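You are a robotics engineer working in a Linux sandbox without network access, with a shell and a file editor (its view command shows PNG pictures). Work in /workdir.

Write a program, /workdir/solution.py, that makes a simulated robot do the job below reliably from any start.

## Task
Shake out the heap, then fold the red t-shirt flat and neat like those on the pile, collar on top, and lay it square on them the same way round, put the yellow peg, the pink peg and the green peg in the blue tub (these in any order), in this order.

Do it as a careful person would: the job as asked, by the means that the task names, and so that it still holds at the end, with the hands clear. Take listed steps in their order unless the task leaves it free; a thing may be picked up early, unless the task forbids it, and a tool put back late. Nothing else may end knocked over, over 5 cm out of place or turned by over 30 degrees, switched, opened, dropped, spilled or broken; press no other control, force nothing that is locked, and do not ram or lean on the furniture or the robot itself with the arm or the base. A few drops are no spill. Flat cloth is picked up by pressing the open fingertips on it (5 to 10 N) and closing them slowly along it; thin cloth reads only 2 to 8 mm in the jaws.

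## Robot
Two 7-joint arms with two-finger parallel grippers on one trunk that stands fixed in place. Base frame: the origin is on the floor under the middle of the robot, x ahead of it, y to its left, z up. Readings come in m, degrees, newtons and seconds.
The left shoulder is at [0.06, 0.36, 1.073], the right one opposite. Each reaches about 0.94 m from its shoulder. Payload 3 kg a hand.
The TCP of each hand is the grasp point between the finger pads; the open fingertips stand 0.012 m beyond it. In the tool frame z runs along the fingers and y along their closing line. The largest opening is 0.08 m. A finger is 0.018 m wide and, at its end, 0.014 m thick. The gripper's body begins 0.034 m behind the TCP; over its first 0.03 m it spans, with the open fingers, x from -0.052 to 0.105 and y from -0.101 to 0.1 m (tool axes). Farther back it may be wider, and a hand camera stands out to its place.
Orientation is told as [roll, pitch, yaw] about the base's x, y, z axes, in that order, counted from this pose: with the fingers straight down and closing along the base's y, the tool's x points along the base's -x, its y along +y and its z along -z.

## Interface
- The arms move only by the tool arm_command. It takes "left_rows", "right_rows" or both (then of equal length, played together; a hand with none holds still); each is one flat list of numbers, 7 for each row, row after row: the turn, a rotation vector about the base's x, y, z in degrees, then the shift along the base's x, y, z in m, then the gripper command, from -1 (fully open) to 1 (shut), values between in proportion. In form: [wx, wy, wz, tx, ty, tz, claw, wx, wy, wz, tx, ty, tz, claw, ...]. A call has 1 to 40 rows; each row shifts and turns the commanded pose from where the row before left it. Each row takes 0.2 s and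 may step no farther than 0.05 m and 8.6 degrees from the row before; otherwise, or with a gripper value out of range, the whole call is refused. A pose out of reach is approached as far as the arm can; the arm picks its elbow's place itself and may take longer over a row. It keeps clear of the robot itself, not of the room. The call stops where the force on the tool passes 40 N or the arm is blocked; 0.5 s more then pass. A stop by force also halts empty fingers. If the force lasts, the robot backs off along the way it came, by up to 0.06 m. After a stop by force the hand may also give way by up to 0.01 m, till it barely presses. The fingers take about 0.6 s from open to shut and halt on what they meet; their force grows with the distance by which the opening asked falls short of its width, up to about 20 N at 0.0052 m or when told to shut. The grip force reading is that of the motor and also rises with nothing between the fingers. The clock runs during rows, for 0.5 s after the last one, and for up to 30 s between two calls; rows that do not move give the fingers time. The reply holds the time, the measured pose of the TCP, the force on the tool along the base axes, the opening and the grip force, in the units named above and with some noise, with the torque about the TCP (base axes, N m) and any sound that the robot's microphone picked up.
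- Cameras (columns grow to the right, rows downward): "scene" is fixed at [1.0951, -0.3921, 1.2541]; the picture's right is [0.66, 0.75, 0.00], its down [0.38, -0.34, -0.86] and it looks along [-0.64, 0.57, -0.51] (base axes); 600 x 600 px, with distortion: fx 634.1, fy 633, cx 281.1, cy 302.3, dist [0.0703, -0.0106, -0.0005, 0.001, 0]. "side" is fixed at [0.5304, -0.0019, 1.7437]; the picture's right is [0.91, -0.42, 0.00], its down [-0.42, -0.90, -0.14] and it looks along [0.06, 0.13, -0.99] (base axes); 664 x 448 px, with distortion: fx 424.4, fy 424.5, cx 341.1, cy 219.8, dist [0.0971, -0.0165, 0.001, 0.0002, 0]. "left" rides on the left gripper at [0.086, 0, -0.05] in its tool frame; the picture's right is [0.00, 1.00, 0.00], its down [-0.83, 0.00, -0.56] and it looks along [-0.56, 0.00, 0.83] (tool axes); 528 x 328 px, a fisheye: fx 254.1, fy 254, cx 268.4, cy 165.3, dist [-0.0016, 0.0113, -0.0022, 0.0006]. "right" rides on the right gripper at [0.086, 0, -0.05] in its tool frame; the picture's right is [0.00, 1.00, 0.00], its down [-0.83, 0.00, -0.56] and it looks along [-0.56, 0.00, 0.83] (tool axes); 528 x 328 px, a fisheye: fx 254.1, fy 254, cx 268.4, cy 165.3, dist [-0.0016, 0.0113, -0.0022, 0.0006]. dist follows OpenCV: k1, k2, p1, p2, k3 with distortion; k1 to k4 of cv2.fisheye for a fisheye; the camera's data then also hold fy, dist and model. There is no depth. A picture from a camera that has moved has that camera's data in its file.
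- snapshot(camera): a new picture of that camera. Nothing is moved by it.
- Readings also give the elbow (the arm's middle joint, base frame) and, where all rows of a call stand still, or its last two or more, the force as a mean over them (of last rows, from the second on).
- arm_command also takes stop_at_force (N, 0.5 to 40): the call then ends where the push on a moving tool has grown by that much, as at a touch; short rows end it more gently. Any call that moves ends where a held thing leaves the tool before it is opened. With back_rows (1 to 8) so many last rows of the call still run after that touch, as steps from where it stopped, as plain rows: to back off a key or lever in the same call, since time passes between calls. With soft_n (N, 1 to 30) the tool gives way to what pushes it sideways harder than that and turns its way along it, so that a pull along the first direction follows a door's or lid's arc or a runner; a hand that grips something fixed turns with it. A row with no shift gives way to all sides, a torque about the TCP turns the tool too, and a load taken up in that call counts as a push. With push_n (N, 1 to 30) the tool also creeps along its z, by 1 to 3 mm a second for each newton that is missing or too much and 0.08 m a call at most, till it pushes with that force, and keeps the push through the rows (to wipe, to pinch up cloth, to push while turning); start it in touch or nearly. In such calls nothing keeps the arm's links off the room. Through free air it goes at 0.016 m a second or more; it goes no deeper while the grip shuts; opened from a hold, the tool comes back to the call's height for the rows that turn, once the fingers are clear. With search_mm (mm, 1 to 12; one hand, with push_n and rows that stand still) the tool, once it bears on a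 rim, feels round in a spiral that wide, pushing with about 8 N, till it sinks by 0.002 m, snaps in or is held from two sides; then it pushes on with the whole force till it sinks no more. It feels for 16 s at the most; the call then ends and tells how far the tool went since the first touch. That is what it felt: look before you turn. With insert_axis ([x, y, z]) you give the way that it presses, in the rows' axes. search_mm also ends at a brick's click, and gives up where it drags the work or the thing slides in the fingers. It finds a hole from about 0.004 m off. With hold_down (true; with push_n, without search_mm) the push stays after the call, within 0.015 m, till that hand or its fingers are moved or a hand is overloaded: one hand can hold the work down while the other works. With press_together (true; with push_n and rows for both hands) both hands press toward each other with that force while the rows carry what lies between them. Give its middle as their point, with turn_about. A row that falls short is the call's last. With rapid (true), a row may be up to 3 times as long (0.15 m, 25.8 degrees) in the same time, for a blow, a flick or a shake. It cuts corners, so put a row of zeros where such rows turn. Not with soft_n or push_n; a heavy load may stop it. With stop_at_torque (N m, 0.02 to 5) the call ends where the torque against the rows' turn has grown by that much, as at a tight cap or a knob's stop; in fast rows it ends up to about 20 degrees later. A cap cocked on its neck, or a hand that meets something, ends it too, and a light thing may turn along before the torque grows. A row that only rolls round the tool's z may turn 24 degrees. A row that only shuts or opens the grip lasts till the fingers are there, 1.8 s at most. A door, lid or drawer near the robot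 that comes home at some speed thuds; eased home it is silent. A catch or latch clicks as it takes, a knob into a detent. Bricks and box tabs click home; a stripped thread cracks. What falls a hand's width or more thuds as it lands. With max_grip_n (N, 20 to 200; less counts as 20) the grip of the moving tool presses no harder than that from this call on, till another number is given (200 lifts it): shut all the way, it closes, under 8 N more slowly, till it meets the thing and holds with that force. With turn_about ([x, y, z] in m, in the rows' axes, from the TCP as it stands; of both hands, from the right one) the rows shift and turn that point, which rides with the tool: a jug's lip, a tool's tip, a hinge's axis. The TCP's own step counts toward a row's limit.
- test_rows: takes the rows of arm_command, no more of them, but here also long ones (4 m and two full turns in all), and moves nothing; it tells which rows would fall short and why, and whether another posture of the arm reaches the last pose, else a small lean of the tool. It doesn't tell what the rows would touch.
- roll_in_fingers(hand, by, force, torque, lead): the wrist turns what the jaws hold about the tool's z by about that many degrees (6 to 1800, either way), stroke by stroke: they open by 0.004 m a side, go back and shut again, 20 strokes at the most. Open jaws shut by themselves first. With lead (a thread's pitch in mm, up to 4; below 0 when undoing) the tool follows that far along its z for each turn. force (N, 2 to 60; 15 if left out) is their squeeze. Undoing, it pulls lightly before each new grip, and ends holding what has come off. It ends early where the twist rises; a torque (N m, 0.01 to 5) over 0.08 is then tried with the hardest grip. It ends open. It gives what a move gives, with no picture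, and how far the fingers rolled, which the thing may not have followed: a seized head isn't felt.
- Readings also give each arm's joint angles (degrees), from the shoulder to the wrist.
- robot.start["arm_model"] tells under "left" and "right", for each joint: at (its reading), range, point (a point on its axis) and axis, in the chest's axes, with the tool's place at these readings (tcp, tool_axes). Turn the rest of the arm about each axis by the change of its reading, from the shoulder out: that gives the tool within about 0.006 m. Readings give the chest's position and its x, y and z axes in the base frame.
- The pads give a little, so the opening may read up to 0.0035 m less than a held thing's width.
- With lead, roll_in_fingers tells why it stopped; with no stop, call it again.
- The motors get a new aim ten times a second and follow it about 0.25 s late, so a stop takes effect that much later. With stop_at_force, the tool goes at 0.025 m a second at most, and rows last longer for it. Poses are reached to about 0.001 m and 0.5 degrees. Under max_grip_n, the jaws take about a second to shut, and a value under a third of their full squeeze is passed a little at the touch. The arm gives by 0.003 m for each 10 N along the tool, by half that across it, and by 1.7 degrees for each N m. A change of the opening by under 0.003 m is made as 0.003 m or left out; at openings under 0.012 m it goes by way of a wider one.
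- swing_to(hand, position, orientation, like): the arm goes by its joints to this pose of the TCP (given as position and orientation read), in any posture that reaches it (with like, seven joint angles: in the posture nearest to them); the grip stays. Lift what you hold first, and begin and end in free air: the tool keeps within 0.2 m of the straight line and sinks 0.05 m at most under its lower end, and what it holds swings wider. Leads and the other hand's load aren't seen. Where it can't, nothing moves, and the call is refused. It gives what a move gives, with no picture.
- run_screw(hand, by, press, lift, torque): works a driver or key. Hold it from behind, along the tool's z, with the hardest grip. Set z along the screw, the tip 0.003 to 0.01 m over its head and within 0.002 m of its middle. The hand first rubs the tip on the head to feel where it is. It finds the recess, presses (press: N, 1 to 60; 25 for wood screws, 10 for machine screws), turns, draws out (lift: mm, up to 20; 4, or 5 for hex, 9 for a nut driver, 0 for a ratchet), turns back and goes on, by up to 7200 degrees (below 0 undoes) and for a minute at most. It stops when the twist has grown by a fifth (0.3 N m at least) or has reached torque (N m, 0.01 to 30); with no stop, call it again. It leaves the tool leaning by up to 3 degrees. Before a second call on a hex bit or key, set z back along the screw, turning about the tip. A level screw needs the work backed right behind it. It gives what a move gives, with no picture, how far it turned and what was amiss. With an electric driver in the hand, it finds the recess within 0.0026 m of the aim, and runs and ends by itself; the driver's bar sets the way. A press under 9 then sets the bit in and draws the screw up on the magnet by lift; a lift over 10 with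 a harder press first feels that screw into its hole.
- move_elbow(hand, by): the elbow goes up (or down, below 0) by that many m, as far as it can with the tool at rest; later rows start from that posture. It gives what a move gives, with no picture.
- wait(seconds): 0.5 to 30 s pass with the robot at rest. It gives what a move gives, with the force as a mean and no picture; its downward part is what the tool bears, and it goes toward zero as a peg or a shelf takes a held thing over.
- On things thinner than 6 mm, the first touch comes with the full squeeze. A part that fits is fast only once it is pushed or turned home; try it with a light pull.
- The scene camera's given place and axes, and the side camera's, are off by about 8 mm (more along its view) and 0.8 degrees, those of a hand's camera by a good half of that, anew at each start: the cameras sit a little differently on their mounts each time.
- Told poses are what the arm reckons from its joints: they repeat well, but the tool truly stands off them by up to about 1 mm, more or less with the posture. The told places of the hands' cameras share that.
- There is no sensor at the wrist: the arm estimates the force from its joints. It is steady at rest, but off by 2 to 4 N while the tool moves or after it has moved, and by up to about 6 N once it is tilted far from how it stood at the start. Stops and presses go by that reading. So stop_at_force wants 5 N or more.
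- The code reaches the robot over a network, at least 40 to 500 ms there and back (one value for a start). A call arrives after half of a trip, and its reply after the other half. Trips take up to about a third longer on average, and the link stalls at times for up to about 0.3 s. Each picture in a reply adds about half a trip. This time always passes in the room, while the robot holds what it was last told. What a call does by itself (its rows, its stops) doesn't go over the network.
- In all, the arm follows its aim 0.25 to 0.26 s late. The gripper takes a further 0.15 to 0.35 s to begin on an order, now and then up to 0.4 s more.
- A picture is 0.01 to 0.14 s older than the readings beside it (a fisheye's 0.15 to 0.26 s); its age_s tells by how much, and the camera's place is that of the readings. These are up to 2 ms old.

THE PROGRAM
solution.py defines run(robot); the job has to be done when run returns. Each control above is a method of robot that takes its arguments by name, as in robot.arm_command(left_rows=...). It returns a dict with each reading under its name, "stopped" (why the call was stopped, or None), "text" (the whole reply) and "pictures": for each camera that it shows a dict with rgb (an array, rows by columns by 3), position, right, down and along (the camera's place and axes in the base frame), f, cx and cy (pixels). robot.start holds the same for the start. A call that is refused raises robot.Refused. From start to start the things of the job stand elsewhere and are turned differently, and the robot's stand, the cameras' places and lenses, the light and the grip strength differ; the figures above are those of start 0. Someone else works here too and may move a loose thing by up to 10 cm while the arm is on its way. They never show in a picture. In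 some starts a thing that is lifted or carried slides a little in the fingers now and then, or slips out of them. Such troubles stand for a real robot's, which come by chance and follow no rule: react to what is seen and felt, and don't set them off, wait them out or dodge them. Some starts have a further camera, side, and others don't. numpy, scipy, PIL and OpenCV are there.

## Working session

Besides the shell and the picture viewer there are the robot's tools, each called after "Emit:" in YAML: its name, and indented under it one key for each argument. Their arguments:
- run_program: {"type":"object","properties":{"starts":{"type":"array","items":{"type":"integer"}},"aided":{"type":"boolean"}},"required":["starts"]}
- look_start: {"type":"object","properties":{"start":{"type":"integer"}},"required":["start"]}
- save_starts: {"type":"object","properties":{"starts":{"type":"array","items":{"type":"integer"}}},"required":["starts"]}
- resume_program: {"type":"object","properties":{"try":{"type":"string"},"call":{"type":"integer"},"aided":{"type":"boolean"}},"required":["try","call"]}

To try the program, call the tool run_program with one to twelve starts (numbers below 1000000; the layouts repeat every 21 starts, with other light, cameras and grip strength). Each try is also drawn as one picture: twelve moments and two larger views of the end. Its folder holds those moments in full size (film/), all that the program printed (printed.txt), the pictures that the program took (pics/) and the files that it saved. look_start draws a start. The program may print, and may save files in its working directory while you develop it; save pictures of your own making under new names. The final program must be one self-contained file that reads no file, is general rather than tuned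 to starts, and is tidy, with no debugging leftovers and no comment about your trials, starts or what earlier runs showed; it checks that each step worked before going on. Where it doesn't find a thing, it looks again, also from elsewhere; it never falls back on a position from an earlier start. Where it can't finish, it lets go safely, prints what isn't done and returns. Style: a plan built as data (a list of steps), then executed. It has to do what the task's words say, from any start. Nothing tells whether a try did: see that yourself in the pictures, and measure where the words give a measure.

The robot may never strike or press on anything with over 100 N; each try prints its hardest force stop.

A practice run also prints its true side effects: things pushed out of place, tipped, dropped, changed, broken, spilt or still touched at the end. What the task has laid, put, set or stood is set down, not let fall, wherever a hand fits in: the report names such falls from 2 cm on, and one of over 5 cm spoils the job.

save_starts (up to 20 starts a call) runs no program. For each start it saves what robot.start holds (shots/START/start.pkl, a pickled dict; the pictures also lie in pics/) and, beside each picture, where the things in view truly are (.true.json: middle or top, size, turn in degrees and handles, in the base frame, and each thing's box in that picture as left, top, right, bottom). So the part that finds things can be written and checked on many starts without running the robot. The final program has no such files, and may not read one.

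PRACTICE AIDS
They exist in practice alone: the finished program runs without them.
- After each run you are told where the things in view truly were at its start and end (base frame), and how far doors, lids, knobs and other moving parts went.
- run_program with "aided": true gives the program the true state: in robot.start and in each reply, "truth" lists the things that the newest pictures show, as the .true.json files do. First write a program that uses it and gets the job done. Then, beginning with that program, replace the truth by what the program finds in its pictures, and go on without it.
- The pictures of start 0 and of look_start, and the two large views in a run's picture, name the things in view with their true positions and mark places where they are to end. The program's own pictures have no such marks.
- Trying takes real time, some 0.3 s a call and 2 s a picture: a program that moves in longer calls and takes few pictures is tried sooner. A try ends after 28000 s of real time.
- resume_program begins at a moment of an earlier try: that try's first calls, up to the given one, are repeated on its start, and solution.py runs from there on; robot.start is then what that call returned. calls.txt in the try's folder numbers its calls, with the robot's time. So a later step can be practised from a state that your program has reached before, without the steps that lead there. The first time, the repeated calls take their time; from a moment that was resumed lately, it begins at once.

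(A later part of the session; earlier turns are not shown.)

```bash
cd /workdir && cat dev/t_gap.py; grep -h -A1 "push_n" runs/031_start*/log.txt | grep -v "^--" | grep -B0 -A1 -E "stopped|passes|passed" | cut -c1-250 | head -40; grep -h "push_n" runs/031_start*/log.txt | grep -oE "[0-9.]+mm [0-9.]+N" | awk '{printf "%s/%s ",$1,$2}'; grep -h SETBACK runs/031_start*/log.txt | cut -c1-150 | sort | uniq -c | sort -rn
```

```text
import glob,re,pickle,numpy as np,sys
for d in sorted(glob.glob(f'/workdir/runs/{sys.argv[1]}*'),key=lambda d:int(d.split('start')[1])):
    L=open(d+'/log.txt').read().split('\n'); out=[]
    for i,l in enumerate(L):
        if l.startswith('HANG'):
            w=float(l.split()[1]); j=next((k for k in range(i,len(L)) if L[k].startswith('  #')),None); k=next((k for k in range(i,len(L)) if L[k].startswith('DUMP')),None)
            if j is None or k is None: continue
            m=re.findall(r'([LR])\[([^\]]*)\]\[([^\]]*)\]F\[[^\]]*\] ([\d.]+)mm',L[j])
            own=pickle.load(open(d+'/'+L[k].split()[1]+'.pkl','rb'))['own']
            s=f'{w:.2f}'
            for h,p,o,g in m:
                p=np.array(p.split(),float); dd=np.linalg.norm(own[:,:2]-p[:2],axis=1)
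                s+=f" {h}{g}:"+''.join('hhccn'[q] for q in range(5) if dd[q]<0.095)+f"({o.split()[2]})"
            out.append(s)
    print(d[-7:],' | '.join(out))
  #92 t=243.3 w=1713 {'push_n': 7} L[0.777 0.076 0.754][  0  10 -98]F[0.4 0.1 0.9] 42.9mm 1.7N stopped in row 5 (left hand): the force on the tool passed its limit at 40 N (the readings are from after the stop); the 
  #93 t=245.5 w=1727  L[0.778 0.076 0.754][  0  10 -98]F[-0.8  0.7  0.9] 4.2mm 35.8N  
--
  #24 t=58.9 w=280 {'push_n': 7} R[ 0.681 -0.097  0.752][ 0  0 91]F[-1.   0.2  3.9] 19.8mm 0.9N stopped in row 5 (right hand): the force on the tool passed its limit at 40 N (the readings are from after the stop); th 
  #25 t=61.5 w=304  R[ 0.682 -0.097  0.753][ 0  0 91]F[-2.4  1.4  1.3] 4.0mm 35.1N  
--
  #48 t=123.1 w=878 {'push_n': 7} R[ 0.559 -0.2    0.753][ 0  0 54]F[-0.5  2.1  2.1] 10.6mm 0.0N stopped in row 5 (right hand): the force on the tool passed its limit at 40 N (the readings are from after the stop); th 
  #49 t=124.2 w=888  R[ 0.559 -0.2    0.752][ 0  0 54]F[-0.3  0.7  1.5] 3.0mm 7.0N  
--
  #104 t=238.9 w=1668 {'push_n': 7} L[ 0.611 -0.026  0.752][  0   0 -86]F[-2.4  1.4  0.9] 9.2mm 0.4N stopped in row 5 (left hand): the force on the tool passed its limit at 40 N (the readings are from after the stop); the 
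  #105 t=240.4 w=1678  L[ 0.612 -0.025  0.752][  0   0 -86]F[-0.9  0.9 -1.1] 3.6mm 36.6N  
--
  #120 t=276.7 w=1971  L[ 0.671 -0.119  0.888][  2  -7 -60]F[-2.2  1.3 -2.5] 40.2mm 0.0N stopped in row 7 (left hand): the force on the tool passed its limit at 40 N (the readings are from after the stop); the 
  #131 t=302.4 w=2203 {'push_n': 7} R[ 0.796 -0.376  0.775][  0 -10 -84]F[1.5 0.  5.7] 1.2mm 37.0N  
--
  #35 t=89.8 w=579 {'push_n': 7} L[0.633 0.024 0.752][   0    0 -118]F[-0.8 -0.6  5.3] 46.1mm 1.6N stopped in row 5 (left hand): the force on the tool passed its limit at 40 N (the readings are from after the stop); the 
  #36 t=91.7 w=594  L[0.633 0.024 0.753][   0    0 -118]F[-0.3 -1.6  1.4] 3.5mm 37.5N stopped in row 1 (left hand): the force on the tool passed its limit at 40 N (the readings are from after the stop); the 
  #48 t=125.9 w=878 {'push_n': 7} R[ 0.806 -0.28   0.759][  0 -17 -87]F[-1.5  0.4  7.8] 8.3mm 22.2N  
--
  #94 t=246.6 w=2080 {'push_n': 7} L[0.769 0.159 0.753][  0  10 -78]F[-4.3 -1.3  4.8] 3.6mm 37.9N stopped in row 5 (left hand): the force on the tool passed its limit at 40 N (the readings are from after the stop); the 
  #95 t=247.6 w=2088  L[0.769 0.159 0.753][  0  10 -78]F[-1.2 -1.3  1.3] 3.7mm 38.2N  
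  #103 t=271.1 w=2226 {'push_n': 7} R[ 0.599 -0.185  0.753][ 0  0 85]F[-0.3  0.3  0.5] 22.4mm 0.0N stopped in row 5 (right hand): the force on the tool passed its limit at 40 N (the readings are from after the stop); th 
  #104 t=272.6 w=2236  R[ 0.601 -0.186  0.752][ 0  0 85]F[ 0.3  0.5 -0.6] 5.5mm 8.4N  
  #115 t=303.2 w=2390 {'push_n': 7} L[0.579 0.034 0.752][  0   0 -89]F[-1.2 -1.7  1.4] 56.9mm 0.0N stopped in row 5 (left hand): the force on the tool passed its limit at 40 N (the readings are from after the stop); the 
  #116 t=308.9 w=2418  L[0.579 0.034 0.752][  0   0 -89]F[-1.3 -1.5  0.9] 4.9mm 6.0N  
--
  #140 t=374.8 w=2703 {'push_n': 7} L[0.792 0.172 0.753][  0  10 -94]F[-0.5 -0.6  1.4] 48.1mm 0.0N stopped in row 5 (left hand): the force on the tool passed its limit at 40 N (the readings are from after the stop); the 
  #141 t=376.1 w=2710  L[0.793 0.172 0.754][  0  10 -94]F[ 0.2 -1.1  0.8] 3.8mm 37.5N  
  #155 t=412.4 w=2843 {'push_n': 7} R[ 0.791 -0.281  0.754][  0 -18 -86]F[1.5 0.5 0.4] 39.4mm 3.3N stopped in row 5 (right hand): the force on the tool passed its limit at 40 N (the readings are from after the stop); th 
  #156 t=414.0 w=2849  R[ 0.791 -0.281  0.754][  0 -18 -86]F[ 0.3  0.6 -1.1] 4.9mm 38.0N  
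--
  #197 t=524.6 w=3321 {'push_n': 7} R[ 0.675 -0.195  0.752][  0   0 103]F[-1.6 -0.5  1.2] 15.0mm 0.1N stopped in row 5 (right hand): the force on the tool passed its limit at 40 N (the readings are from after the stop); th 
  #198 t=526.1 w=3328  R[ 0.675 -0.194  0.752][  0   0 103]F[-0.9  0.2  0.4] 5.0mm 6.9N  
--
  #35 t=87.6 w=525 {'push_n': 7} L[ 0.611 -0.041  0.752][   0    0 -112]F[-1.1  1.9 -1.2] 4.8mm 13.3N stopped in row 5 (left hand): the force on the tool passed its limit at 40 N (the readings are from after the stop); the 
  #36 t=88.6 w=535  L[ 0.611 -0.041  0.752][   0    0 -112]F[-0.8  1.1 -2.1] 4.8mm 13.5N  
--
  #83 t=238.2 w=1945 {'push_n': 7} L[0.814 0.195 0.754][   0   10 -103]F[-0.7  1.1  1.2] 40.5mm 2.2N stopped in row 5 (left hand): the force on the tool passed its limit at 40 N (the readings are from after the stop); the 
  #84 t=240.3 w=1965  L[0.815 0.195 0.753][   0   10 -103]F[-0.7  0.7  1.1] 4.5mm 25.9N  
  #93 t=264.7 w=2004 {'push_n': 7} R[ 0.799 -0.228  0.752][  0   0 -76]F[0.5 0.8 3.3] 44.0mm 0.2N stopped in row 5 (right hand): the force on the tool passed its limit at 40 N (the readings are from after the stop); th 
4.1mm/19.9N 7.4mm/11.3N 4.4mm/19.7N 4.8mm/4.5N 4.6mm/20.1N 3.9mm/20.0N 0.0mm/14.4N 4.0mm/38.9N 4.3mm/12.2N 4.3mm/38.8N 6.3mm/22.1N 4.6mm/37.0N 3.3mm/38.4N 4.0mm/38.9N 4.6mm/39.3N 6.6mm/20.9N 5.2mm/40.7N 7.3mm/22.5N 3.9mm/40.8N 7.3mm/12.0N 5.5mm/41.1N 3.6mm/41.0N 4.9mm/40.9N 6.2mm/5.4N 2.6mm/6.9N 3.4mm/41.0N 3.6mm/16.1N 5.1mm/35.1N 4.2mm/35.4N 4.7mm/35.1N 4.4mm/9.4N 4.6mm/9.4N 6.1mm/12.7N 4.0mm/35.3N 42.9mm/1.7N 6.5mm/27.6N 4.2mm/35.6N 6.8mm/15.7N 3.6mm/35.2N 4.4mm/11.2N 4.0mm/35.1N 4.7mm/34.9N 2.1mm/35.1N 4.3mm/11.0N 19.8mm/0.9N 5.0mm/34.9N 10.6mm/0.0N 2.7mm/13.7N 5.0mm/34.7N 3.5mm/34.7N 3.8mm/35.1N 3.0mm/34.6N 3.7mm/34.8N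 6.7mm/20.5N 4.3mm/10.1N 4.3mm/35.0N 3.8mm/6.6N 4.0mm/12.4N 4.4mm/12.4N 4.2mm/37.1N 3.6mm/37.8N 3.2mm/37.0N 3.0mm/36.9N 4.6mm/37.4N 4.8mm/36.3N 9.2mm/0.4N 1.2mm/36.6N 1.2mm/37.0N 5.0mm/8.6N 6.2mm/18.5N 46.1mm/1.6N 8.3mm/22.2N 3.8mm/37.9N 7.3mm/17.8N 4.6mm/8.7N 3.6mm/37.9N 22.4mm/0.0N 56.9mm/0.0N 4.4mm/10.0N 48.1mm/0.0N 39.4mm/3.3N 3.4mm/10.5N 7.4mm/22.9N 4.7mm/37.9N 15.0mm/0.1N 3.5mm/15.3N 6.7mm/7.3N 6.3mm/20.5N 5.0mm/19.9N 4.7mm/4.3N 3.5mm/6.2N 4.5mm/9.6N 5.8mm/2.4N 4.2mm/29.8N 4.6mm/29.9N 3.5mm/5.9N 2.5mm/30.5N 3.9mm/11.1N 5.5mm/3.4N 1.8mm/30.3N 4.4mm/19.6N 8.5mm/3.1N 4.8mm/13.3N 4.1mm/4.4N 4.1mm/6.1N 3.0mm/20.3N 3.7mm/5.1N 5.2mm/20.0N 5.2mm/20.3N 3.7mm/19.9N 4.1mm/4.5N 8.5mm/26.1N 4.5mm/25.8N 7.5mm/14.3N 5.7mm/26.4N 4.3mm/26.0N 5.5mm/25.7N 40.5mm/2.2N 44.0mm/0.2N 6.5mm/15.8N 4.7mm/25.7N 5.3mm/2.2N 5.7mm/25.7N 5.0mm/23.6N 8.0mm/9.4N 6.7mm/26.1N 7.0mm/11.2N 5.7mm/16.4N 7.0mm/10.7N 5.3mm/26.3N 48.5mm/0.0N 6.9mm/22.9N 3.8mm/32.7N 5.2mm/32.9N 4.6mm/9.4N 3.7mm/33.3N 4.8mm/9.9N 4.5mm/32.9N 5.5mm/33.1N 6.1mm/15.9N 4.4mm/32.7N 5.7mm/31.8N 7.5mm/17.8N      11 SETBACK fold its sides under the shirt does not lie as this step needs
      5 SETBACK shake out the heap the shirt does not hang open
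      4 SETBACK spread the shirt out no hand gets at the shoulder
      3 SETBACK shake out the heap stopped in row 12 (left hand): the force on the tool passed its limit at 40 N (the readings are from after the stop); the c
      3 SETBACK fold its sides under the right hand can't get at the fold line
      1 SETBACK spread the shirt out the left hand fell short of [  0.617  -0.197   0.764 -47.608   6.742  -7.386] at [  0.622  -0.173   0.899 -51.552   6.124
      1 SETBACK spread the shirt out stopped in row 7 (left hand): the force on the tool passed its limit at 40 N (the readings are from after the stop); the 
      1 SETBACK spread the shirt out stopped in row 3 (left hand): the held thing left the tool; the commanded pose is now the measured one
      1 SETBACK spread the shirt out stopped in row 27 (right hand): the force on the tool passed its limit at 40 N (the readings are from after the stop); th
      1 SETBACK shake out the heap the left hand has no cloth
      1 SETBACK shake out the heap stopped in row 3 (right hand): the force on the tool passed its limit at 43 N (the readings are from after the stop); the c
      1 SETBACK shake out the heap stopped in row 3 (left hand): the force on the tool passed its limit at 42 N (the readings are from after the stop); the co
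      1 SETBACK shake out the heap stopped in row 3 (left hand): the force on the tool passed its limit at 41 N (the readings are from after the stop); the co
      1 SETBACK shake out the heap stopped in row 12 (left hand): the held thing left the tool; the commanded pose is now the measured one
      1 SETBACK fold it in half the shirt does not lie as this step needs
```

```bash
cd /workdir && for f in runs/031_start*/log.txt; do grep -B3 -E "SETBACK.*(force|fell short|left the tool)" $f | grep -vE "^ \[" | cut -c1-215 | sed "s|^|$(echo $f | cut -d/ -f2 | cut -c10-) |"; done
```

```text
0 TAKE left [  0.779   0.105   0.753 -74.518   1.186  10.705] -74.51841694460043
0   #81 t=216.7 w=1573  L[0.784 0.09  0.783][  6   9 -75]F[-13.7   4.1  32.9] 57.0mm 0.1N  
0   #82 t=218.1 w=1583 {'stop_at_force': 6} L[0.786 0.088 0.785][  8   9 -74]F[-0.2  2.2  7.3] 59.8mm 0.7N stopped in row 3 (left hand): the force on the tool passed its limit at 41 N (the readings are from after the 
0 SETBACK shake out the heap stopped in row 3 (left hand): the force on the tool passed its limit at 41 N (the readings are from after the stop); the commanded pose is now the measured one
0 --
0   #104 t=256.2 w=1704  R[ 0.544 -0.479  1.12 ][ 0  0 59]F[ 1.1 -1.   0.6] 79.8mm 0.0N  
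0 TAKE left [  0.781   0.1     0.753 -81.767   2.527  10.47 ] -81.76718305919132
0   #105 t=259.2 w=1708  L[0.783 0.089 0.792][  4  10 -82]F[-1.1  0.8  2.2] 59.8mm 0.0N stopped in row 12 (left hand): the force on the tool passed its limit at 40 N (the readings are from after the stop); th 
0 SETBACK shake out the heap stopped in row 12 (left hand): the force on the tool passed its limit at 40 N (the readings are from after the stop); the commanded pose is now the measured one
1 DUMP v07_look call 56 area 0.0479
1 TAKE left [  0.794   0.136   0.752 -88.807  -0.208   9.998] -88.80723589184356
1   #57 t=129.7 w=999  L[0.794 0.138 0.792][  0  10 -89]F[ 1.1 -1.4  2.6] 60.1mm 0.1N stopped in row 12 (left hand): the force on the tool passed its limit at 40 N (the readings are from after the stop); th 
1 SETBACK shake out the heap stopped in row 12 (left hand): the force on the tool passed its limit at 40 N (the readings are from after the stop); the commanded pose is now the measured one
1 --
1 TAKE left [  0.757   0.115   0.752 -54.157  -5.856   8.106] -69.1573574178495
1   #121 t=283.2 w=2081  L[0.761 0.116 0.782][  3   9 -53]F[-7.8  1.1 32. ] 59.4mm 0.0N  
1   #122 t=284.3 w=2089 {'stop_at_force': 6} L[0.763 0.115 0.784][  4   9 -53]F[-2.8  0.4  6.5] 60.1mm 0.1N stopped in row 3 (left hand): the force on the tool passed its limit at 42 N (the readings are from after the
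1 SETBACK shake out the heap stopped in row 3 (left hand): the force on the tool passed its limit at 42 N (the readings are from after the stop); the commanded pose is now the measured one
1 --
1   #131 t=296.1 w=2133  R[ 0.546 -0.442  1.12 ][ 0  0 60]F[ 1.  -0.2  0.3] 79.9mm 0.0N  
1 TAKE left [   0.784    0.114    0.752 -118.799    4.817    8.763] -118.79936903711098
1   #132 t=299.2 w=2139  L[0.786 0.116 0.786][   0   10 -118]F[-2.1 -0.4  2.6] 60.1mm 0.2N stopped in row 12 (left hand): the force on the tool passed its limit at 40 N (the readings are from after the stop); th 
1 SETBACK shake out the heap stopped in row 12 (left hand): the force on the tool passed its limit at 40 N (the readings are from after the stop); the commanded pose is now the measured one
2   #118 t=272.5 w=1859 {'stop_at_force': 6} R[ 0.799 -0.377  0.775][  0 -11 -87]F[-0.7  0.1  6. ] 59.6mm 0.0N stopped in row 4 (right hand): the force on the tool changed by as much as was asked; the commanded pose n
2   #119 t=274.8 w=1889 {'push_n': 7} R[ 0.799 -0.377  0.775][  0 -10 -87]F[ 0.7 -0.8  6.1] 1.2mm 36.6N  
2   #120 t=276.7 w=1971  L[ 0.671 -0.119  0.888][  2  -7 -60]F[-2.2  1.3 -2.5] 40.2mm 0.0N stopped in row 7 (left hand): the force on the tool passed its limit at 40 N (the readings are from after the stop); the 
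2 SETBACK spread the shirt out stopped in row 7 (left hand): the force on the tool passed its limit at 40 N (the readings are from after the stop); the commanded pose is now the measured one
2 --
2   #130 t=299.9 w=2194 {'stop_at_force': 6} R[ 0.796 -0.376  0.775][  0 -11 -84]F[-1.8  0.   4.9] 60.0mm 0.0N stopped in row 4 (right hand): the force on the tool changed by as much as was asked; the commanded pose n
2   #131 t=302.4 w=2203 {'push_n': 7} R[ 0.796 -0.376  0.775][  0 -10 -84]F[1.5 0.  5.7] 1.2mm 37.0N  
2   #132 t=305.0 w=2217  L[ 0.622 -0.173  0.899][  1  -9 -52]F[ 0.7  1.1 -1.6] 40.0mm 0.1N  
2 SETBACK spread the shirt out the left hand fell short of [  0.617  -0.197   0.764 -47.608   6.742  -7.386] at [  0.622  -0.173   0.899 -51.552   6.124  -6.757]
3   #160 t=434.5 w=2944  L[0.629 0.082 1.245][  15   -3 -105]F[ -0.7 -15.7  -1.4] 3.5mm 10.7N R[ 0.638 -0.206  1.248][  -1   16 -168]F[-0.6 14.4 -1.6] 4.7mm 38.2N  
3   #161 t=435.5 w=2950  L[0.631 0.085 1.256][  16   -3 -106]F[ -1.2 -15.4  -1.5] 3.5mm 10.9N R[ 0.633 -0.204  1.258][   1   16 -160]F[-0.6 13.7 -1.8] 4.7mm 37.8N  
3   #162 t=436.7 w=2959 {'stop_at_force': 5} L[0.633 0.106 1.256][  16   -3 -106]F[-0.3  0.2  0. ] 0.7mm 0.0N R[ 0.635 -0.225  1.258][   1   16 -160]F[-0.1 -0.4 -0.8] 4.3mm 37.7N stopped in row 3 (left hand): the held
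3 SETBACK spread the shirt out stopped in row 3 (left hand): the held thing left the tool; the commanded pose is now the measured one
4 LIE [  0.789   0.107 267.357] -1 0.875
4 TAKE right [  0.681  -0.297   0.752 -78.819   0.      0.   ] 56.18139819869102
4   #79 t=208.2 w=1394  R[ 0.687 -0.299  0.782][  1  -2 -79]F[-0.6  0.9  5.5] 59.5mm 0.0N stopped in row 27 (right hand): the force on the tool passed its limit at 40 N (the readings are from after the stop); t 
4 SETBACK spread the shirt out stopped in row 27 (right hand): the force on the tool passed its limit at 40 N (the readings are from after the stop); the commanded pose is now the measured one
4 --
4 TAKE right [  0.682  -0.297   0.752 -76.378   0.      0.   ] 58.621639213207985
4   #93 t=234.1 w=1430  R[ 0.685 -0.299  0.781][  1  -2 -76]F[-9.1 -3.  35.8] 59.5mm 0.0N  
4   #94 t=235.4 w=1432 {'stop_at_force': 6} R[ 0.687 -0.299  0.782][  1  -3 -77]F[-1.7  1.4  7. ] 59.5mm 0.0N stopped in row 3 (right hand): the force on the tool passed its limit at 43 N (the readings are from after 
4 SETBACK shake out the heap stopped in row 3 (right hand): the force on the tool passed its limit at 43 N (the readings are from after the stop); the commanded pose is now the measured one
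7   #228 t=677.0 w=4114  L[0.8   0.161 0.752][   0    0 -103]F[-0.6 -2.2  2.1] 6.3mm 4.7N  
7   #229 t=681.3 w=4142  L[0.64  0.127 1.2  ][ 12  -5 -91]F[-1.1 -0.9  1.8] 6.3mm 4.6N R[ 0.638 -0.196  1.2  ][   1   13 -159]F[ 1.   3.4 -1.2] 4.7mm 26.5N  
7   #230 t=684.5 w=4165 {'stop_at_force': 5} L[0.64  0.183 1.201][ 12  -5 -90]F[-1.6 -1.4  1.3] 0.0mm 19.2N R[ 0.639 -0.253  1.2  ][   1   13 -159]F[ 1.2  0.7 -1.5] 4.7mm 26.6N stopped in row 12 (left hand): the held 
7 SETBACK shake out the heap stopped in row 12 (left hand): the held thing left the tool; the commanded pose is now the measured one
```

```bash
cd /workdir && time python3 dev/t_parts.py 031 shake 0 180 sleeve,shoulder 8 0.8 && echo ok
```

```text
ok
real	0m46.:00s
user	0m45.647s
sys	0m1.988s
```

View /workdir/dev/m.jpg

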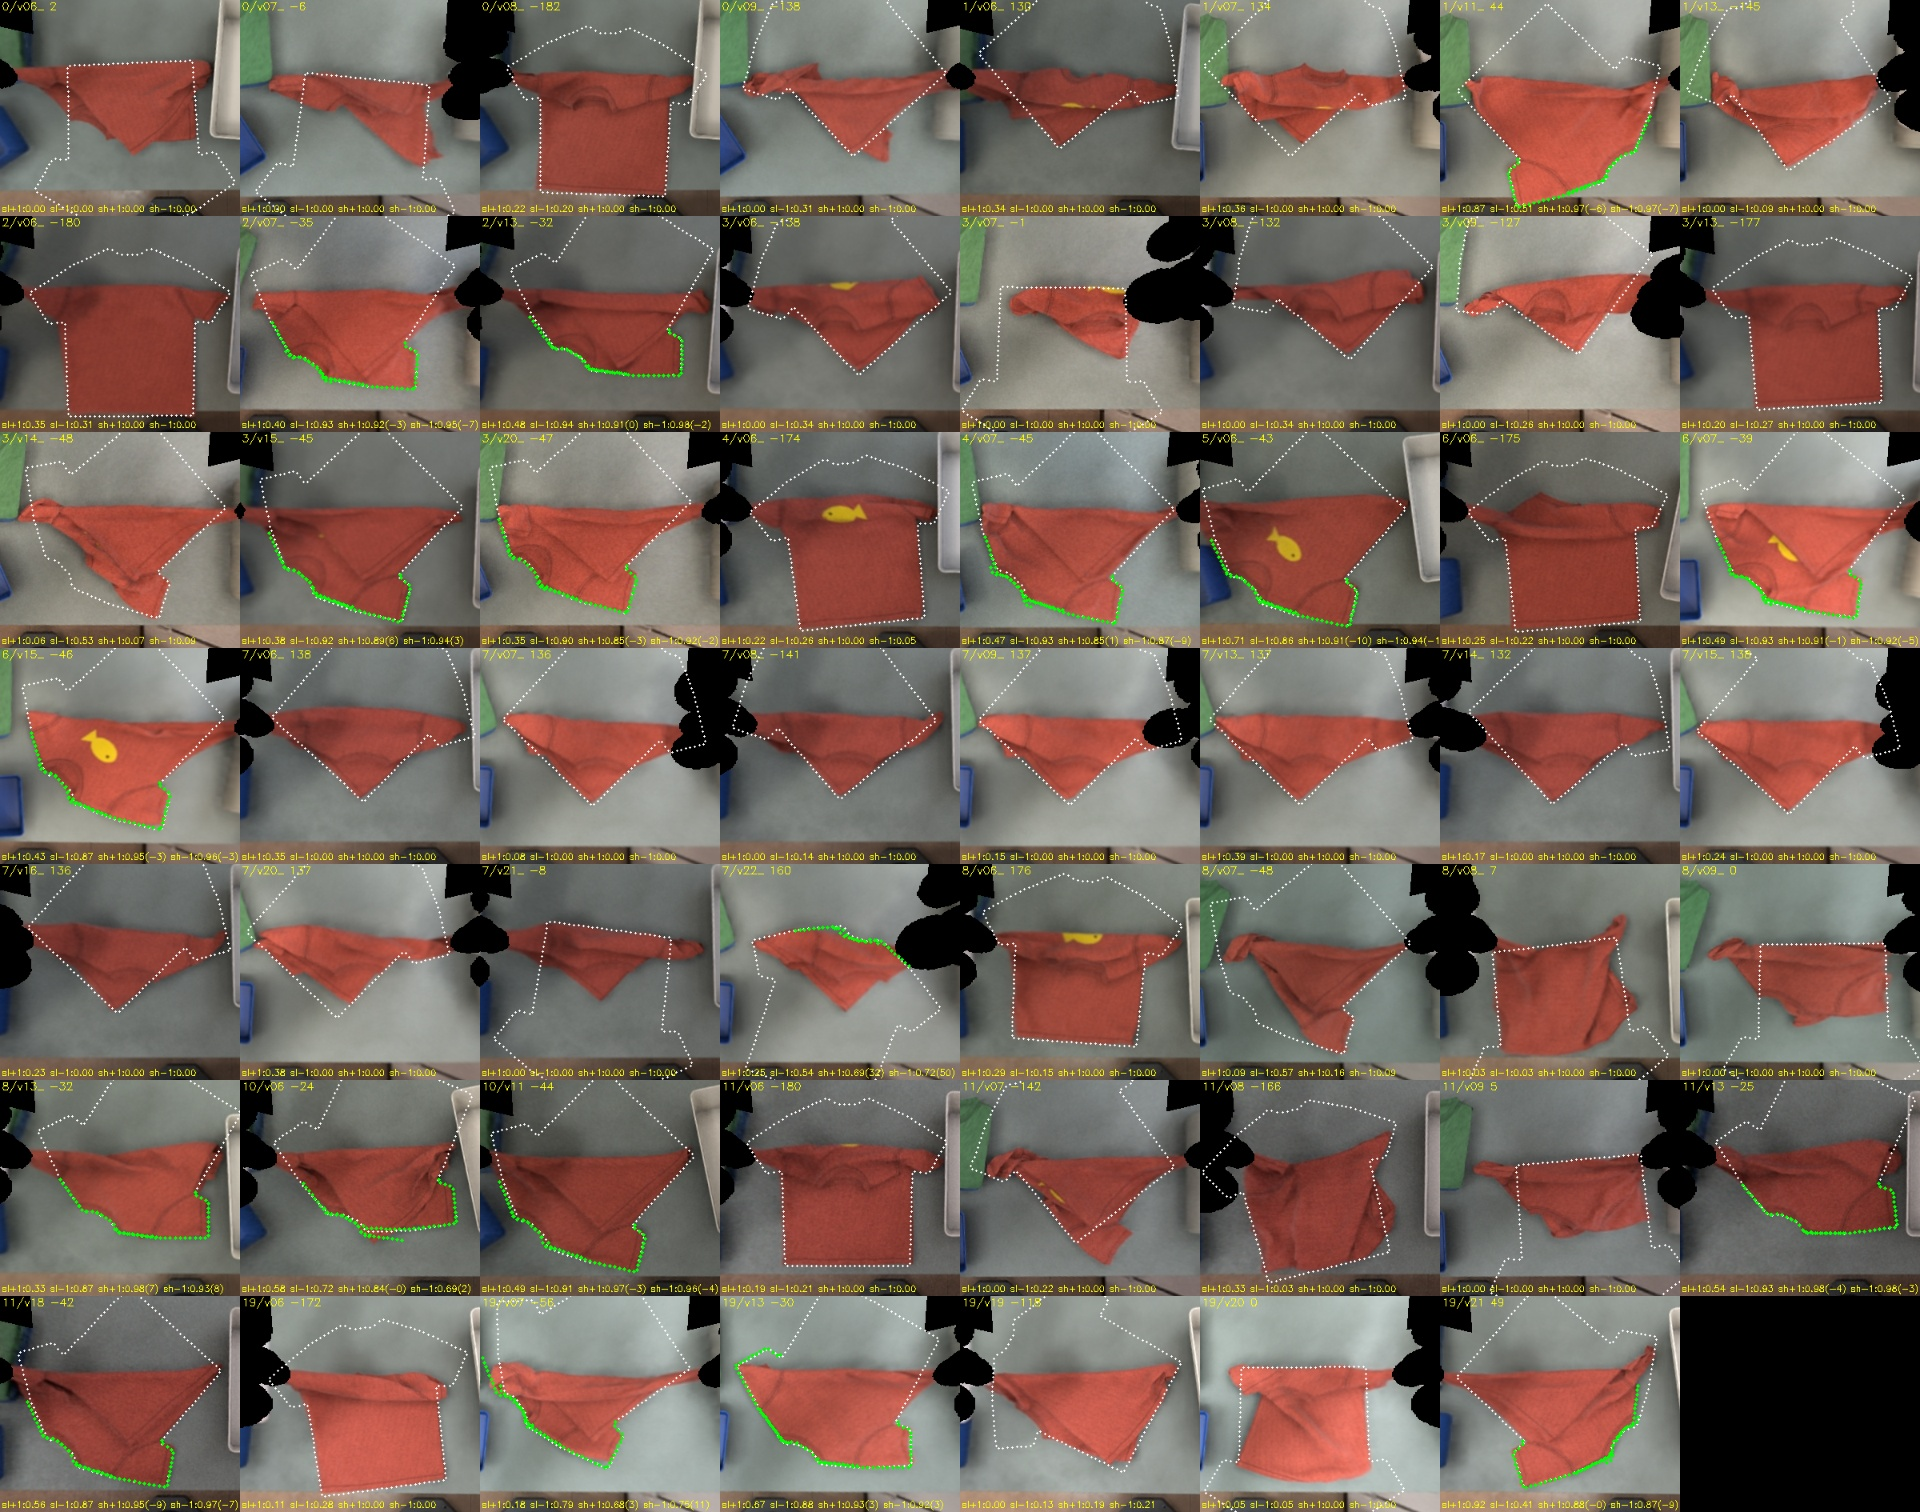

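```bash
cd /workdir && python3 dev/t_parts.py 031 spread -90 50 sleeve,shoulder,hem 5 1.2 && echo ok; grep -h FLAT runs/031*/log.txt | uniq | cut -c1-120
```

```text
ok
FLAT [  0.659   0.208 272.636] 1 0.6065573770491803 0.003472 [0.002 0.007]
FLAT [  0.689   0.205 263.621] 1 0.6721311475409836 0.003116 [ 0.009 -0.012]
FLAT [  0.689   0.205 263.761] 1 0.6557377049180327 0.0031119999999999997 [ 0.008 -0.013]
FLAT [  0.769   0.203 270.172] -1 0.8688524590163934 0.003036 [-0.008 -0.001]
FLAT [  0.743   0.088 269.043] 1 0.5245901639344263 0.003032 [0.01  0.004]
FLAT [  0.744   0.089 269.385] -1 0.47540983606557374 0.002976 [0.008 0.003]
FLAT [  0.717   0.12  266.837] -1 0.5573770491803278 0.003016 [-0.018  0.002]
```

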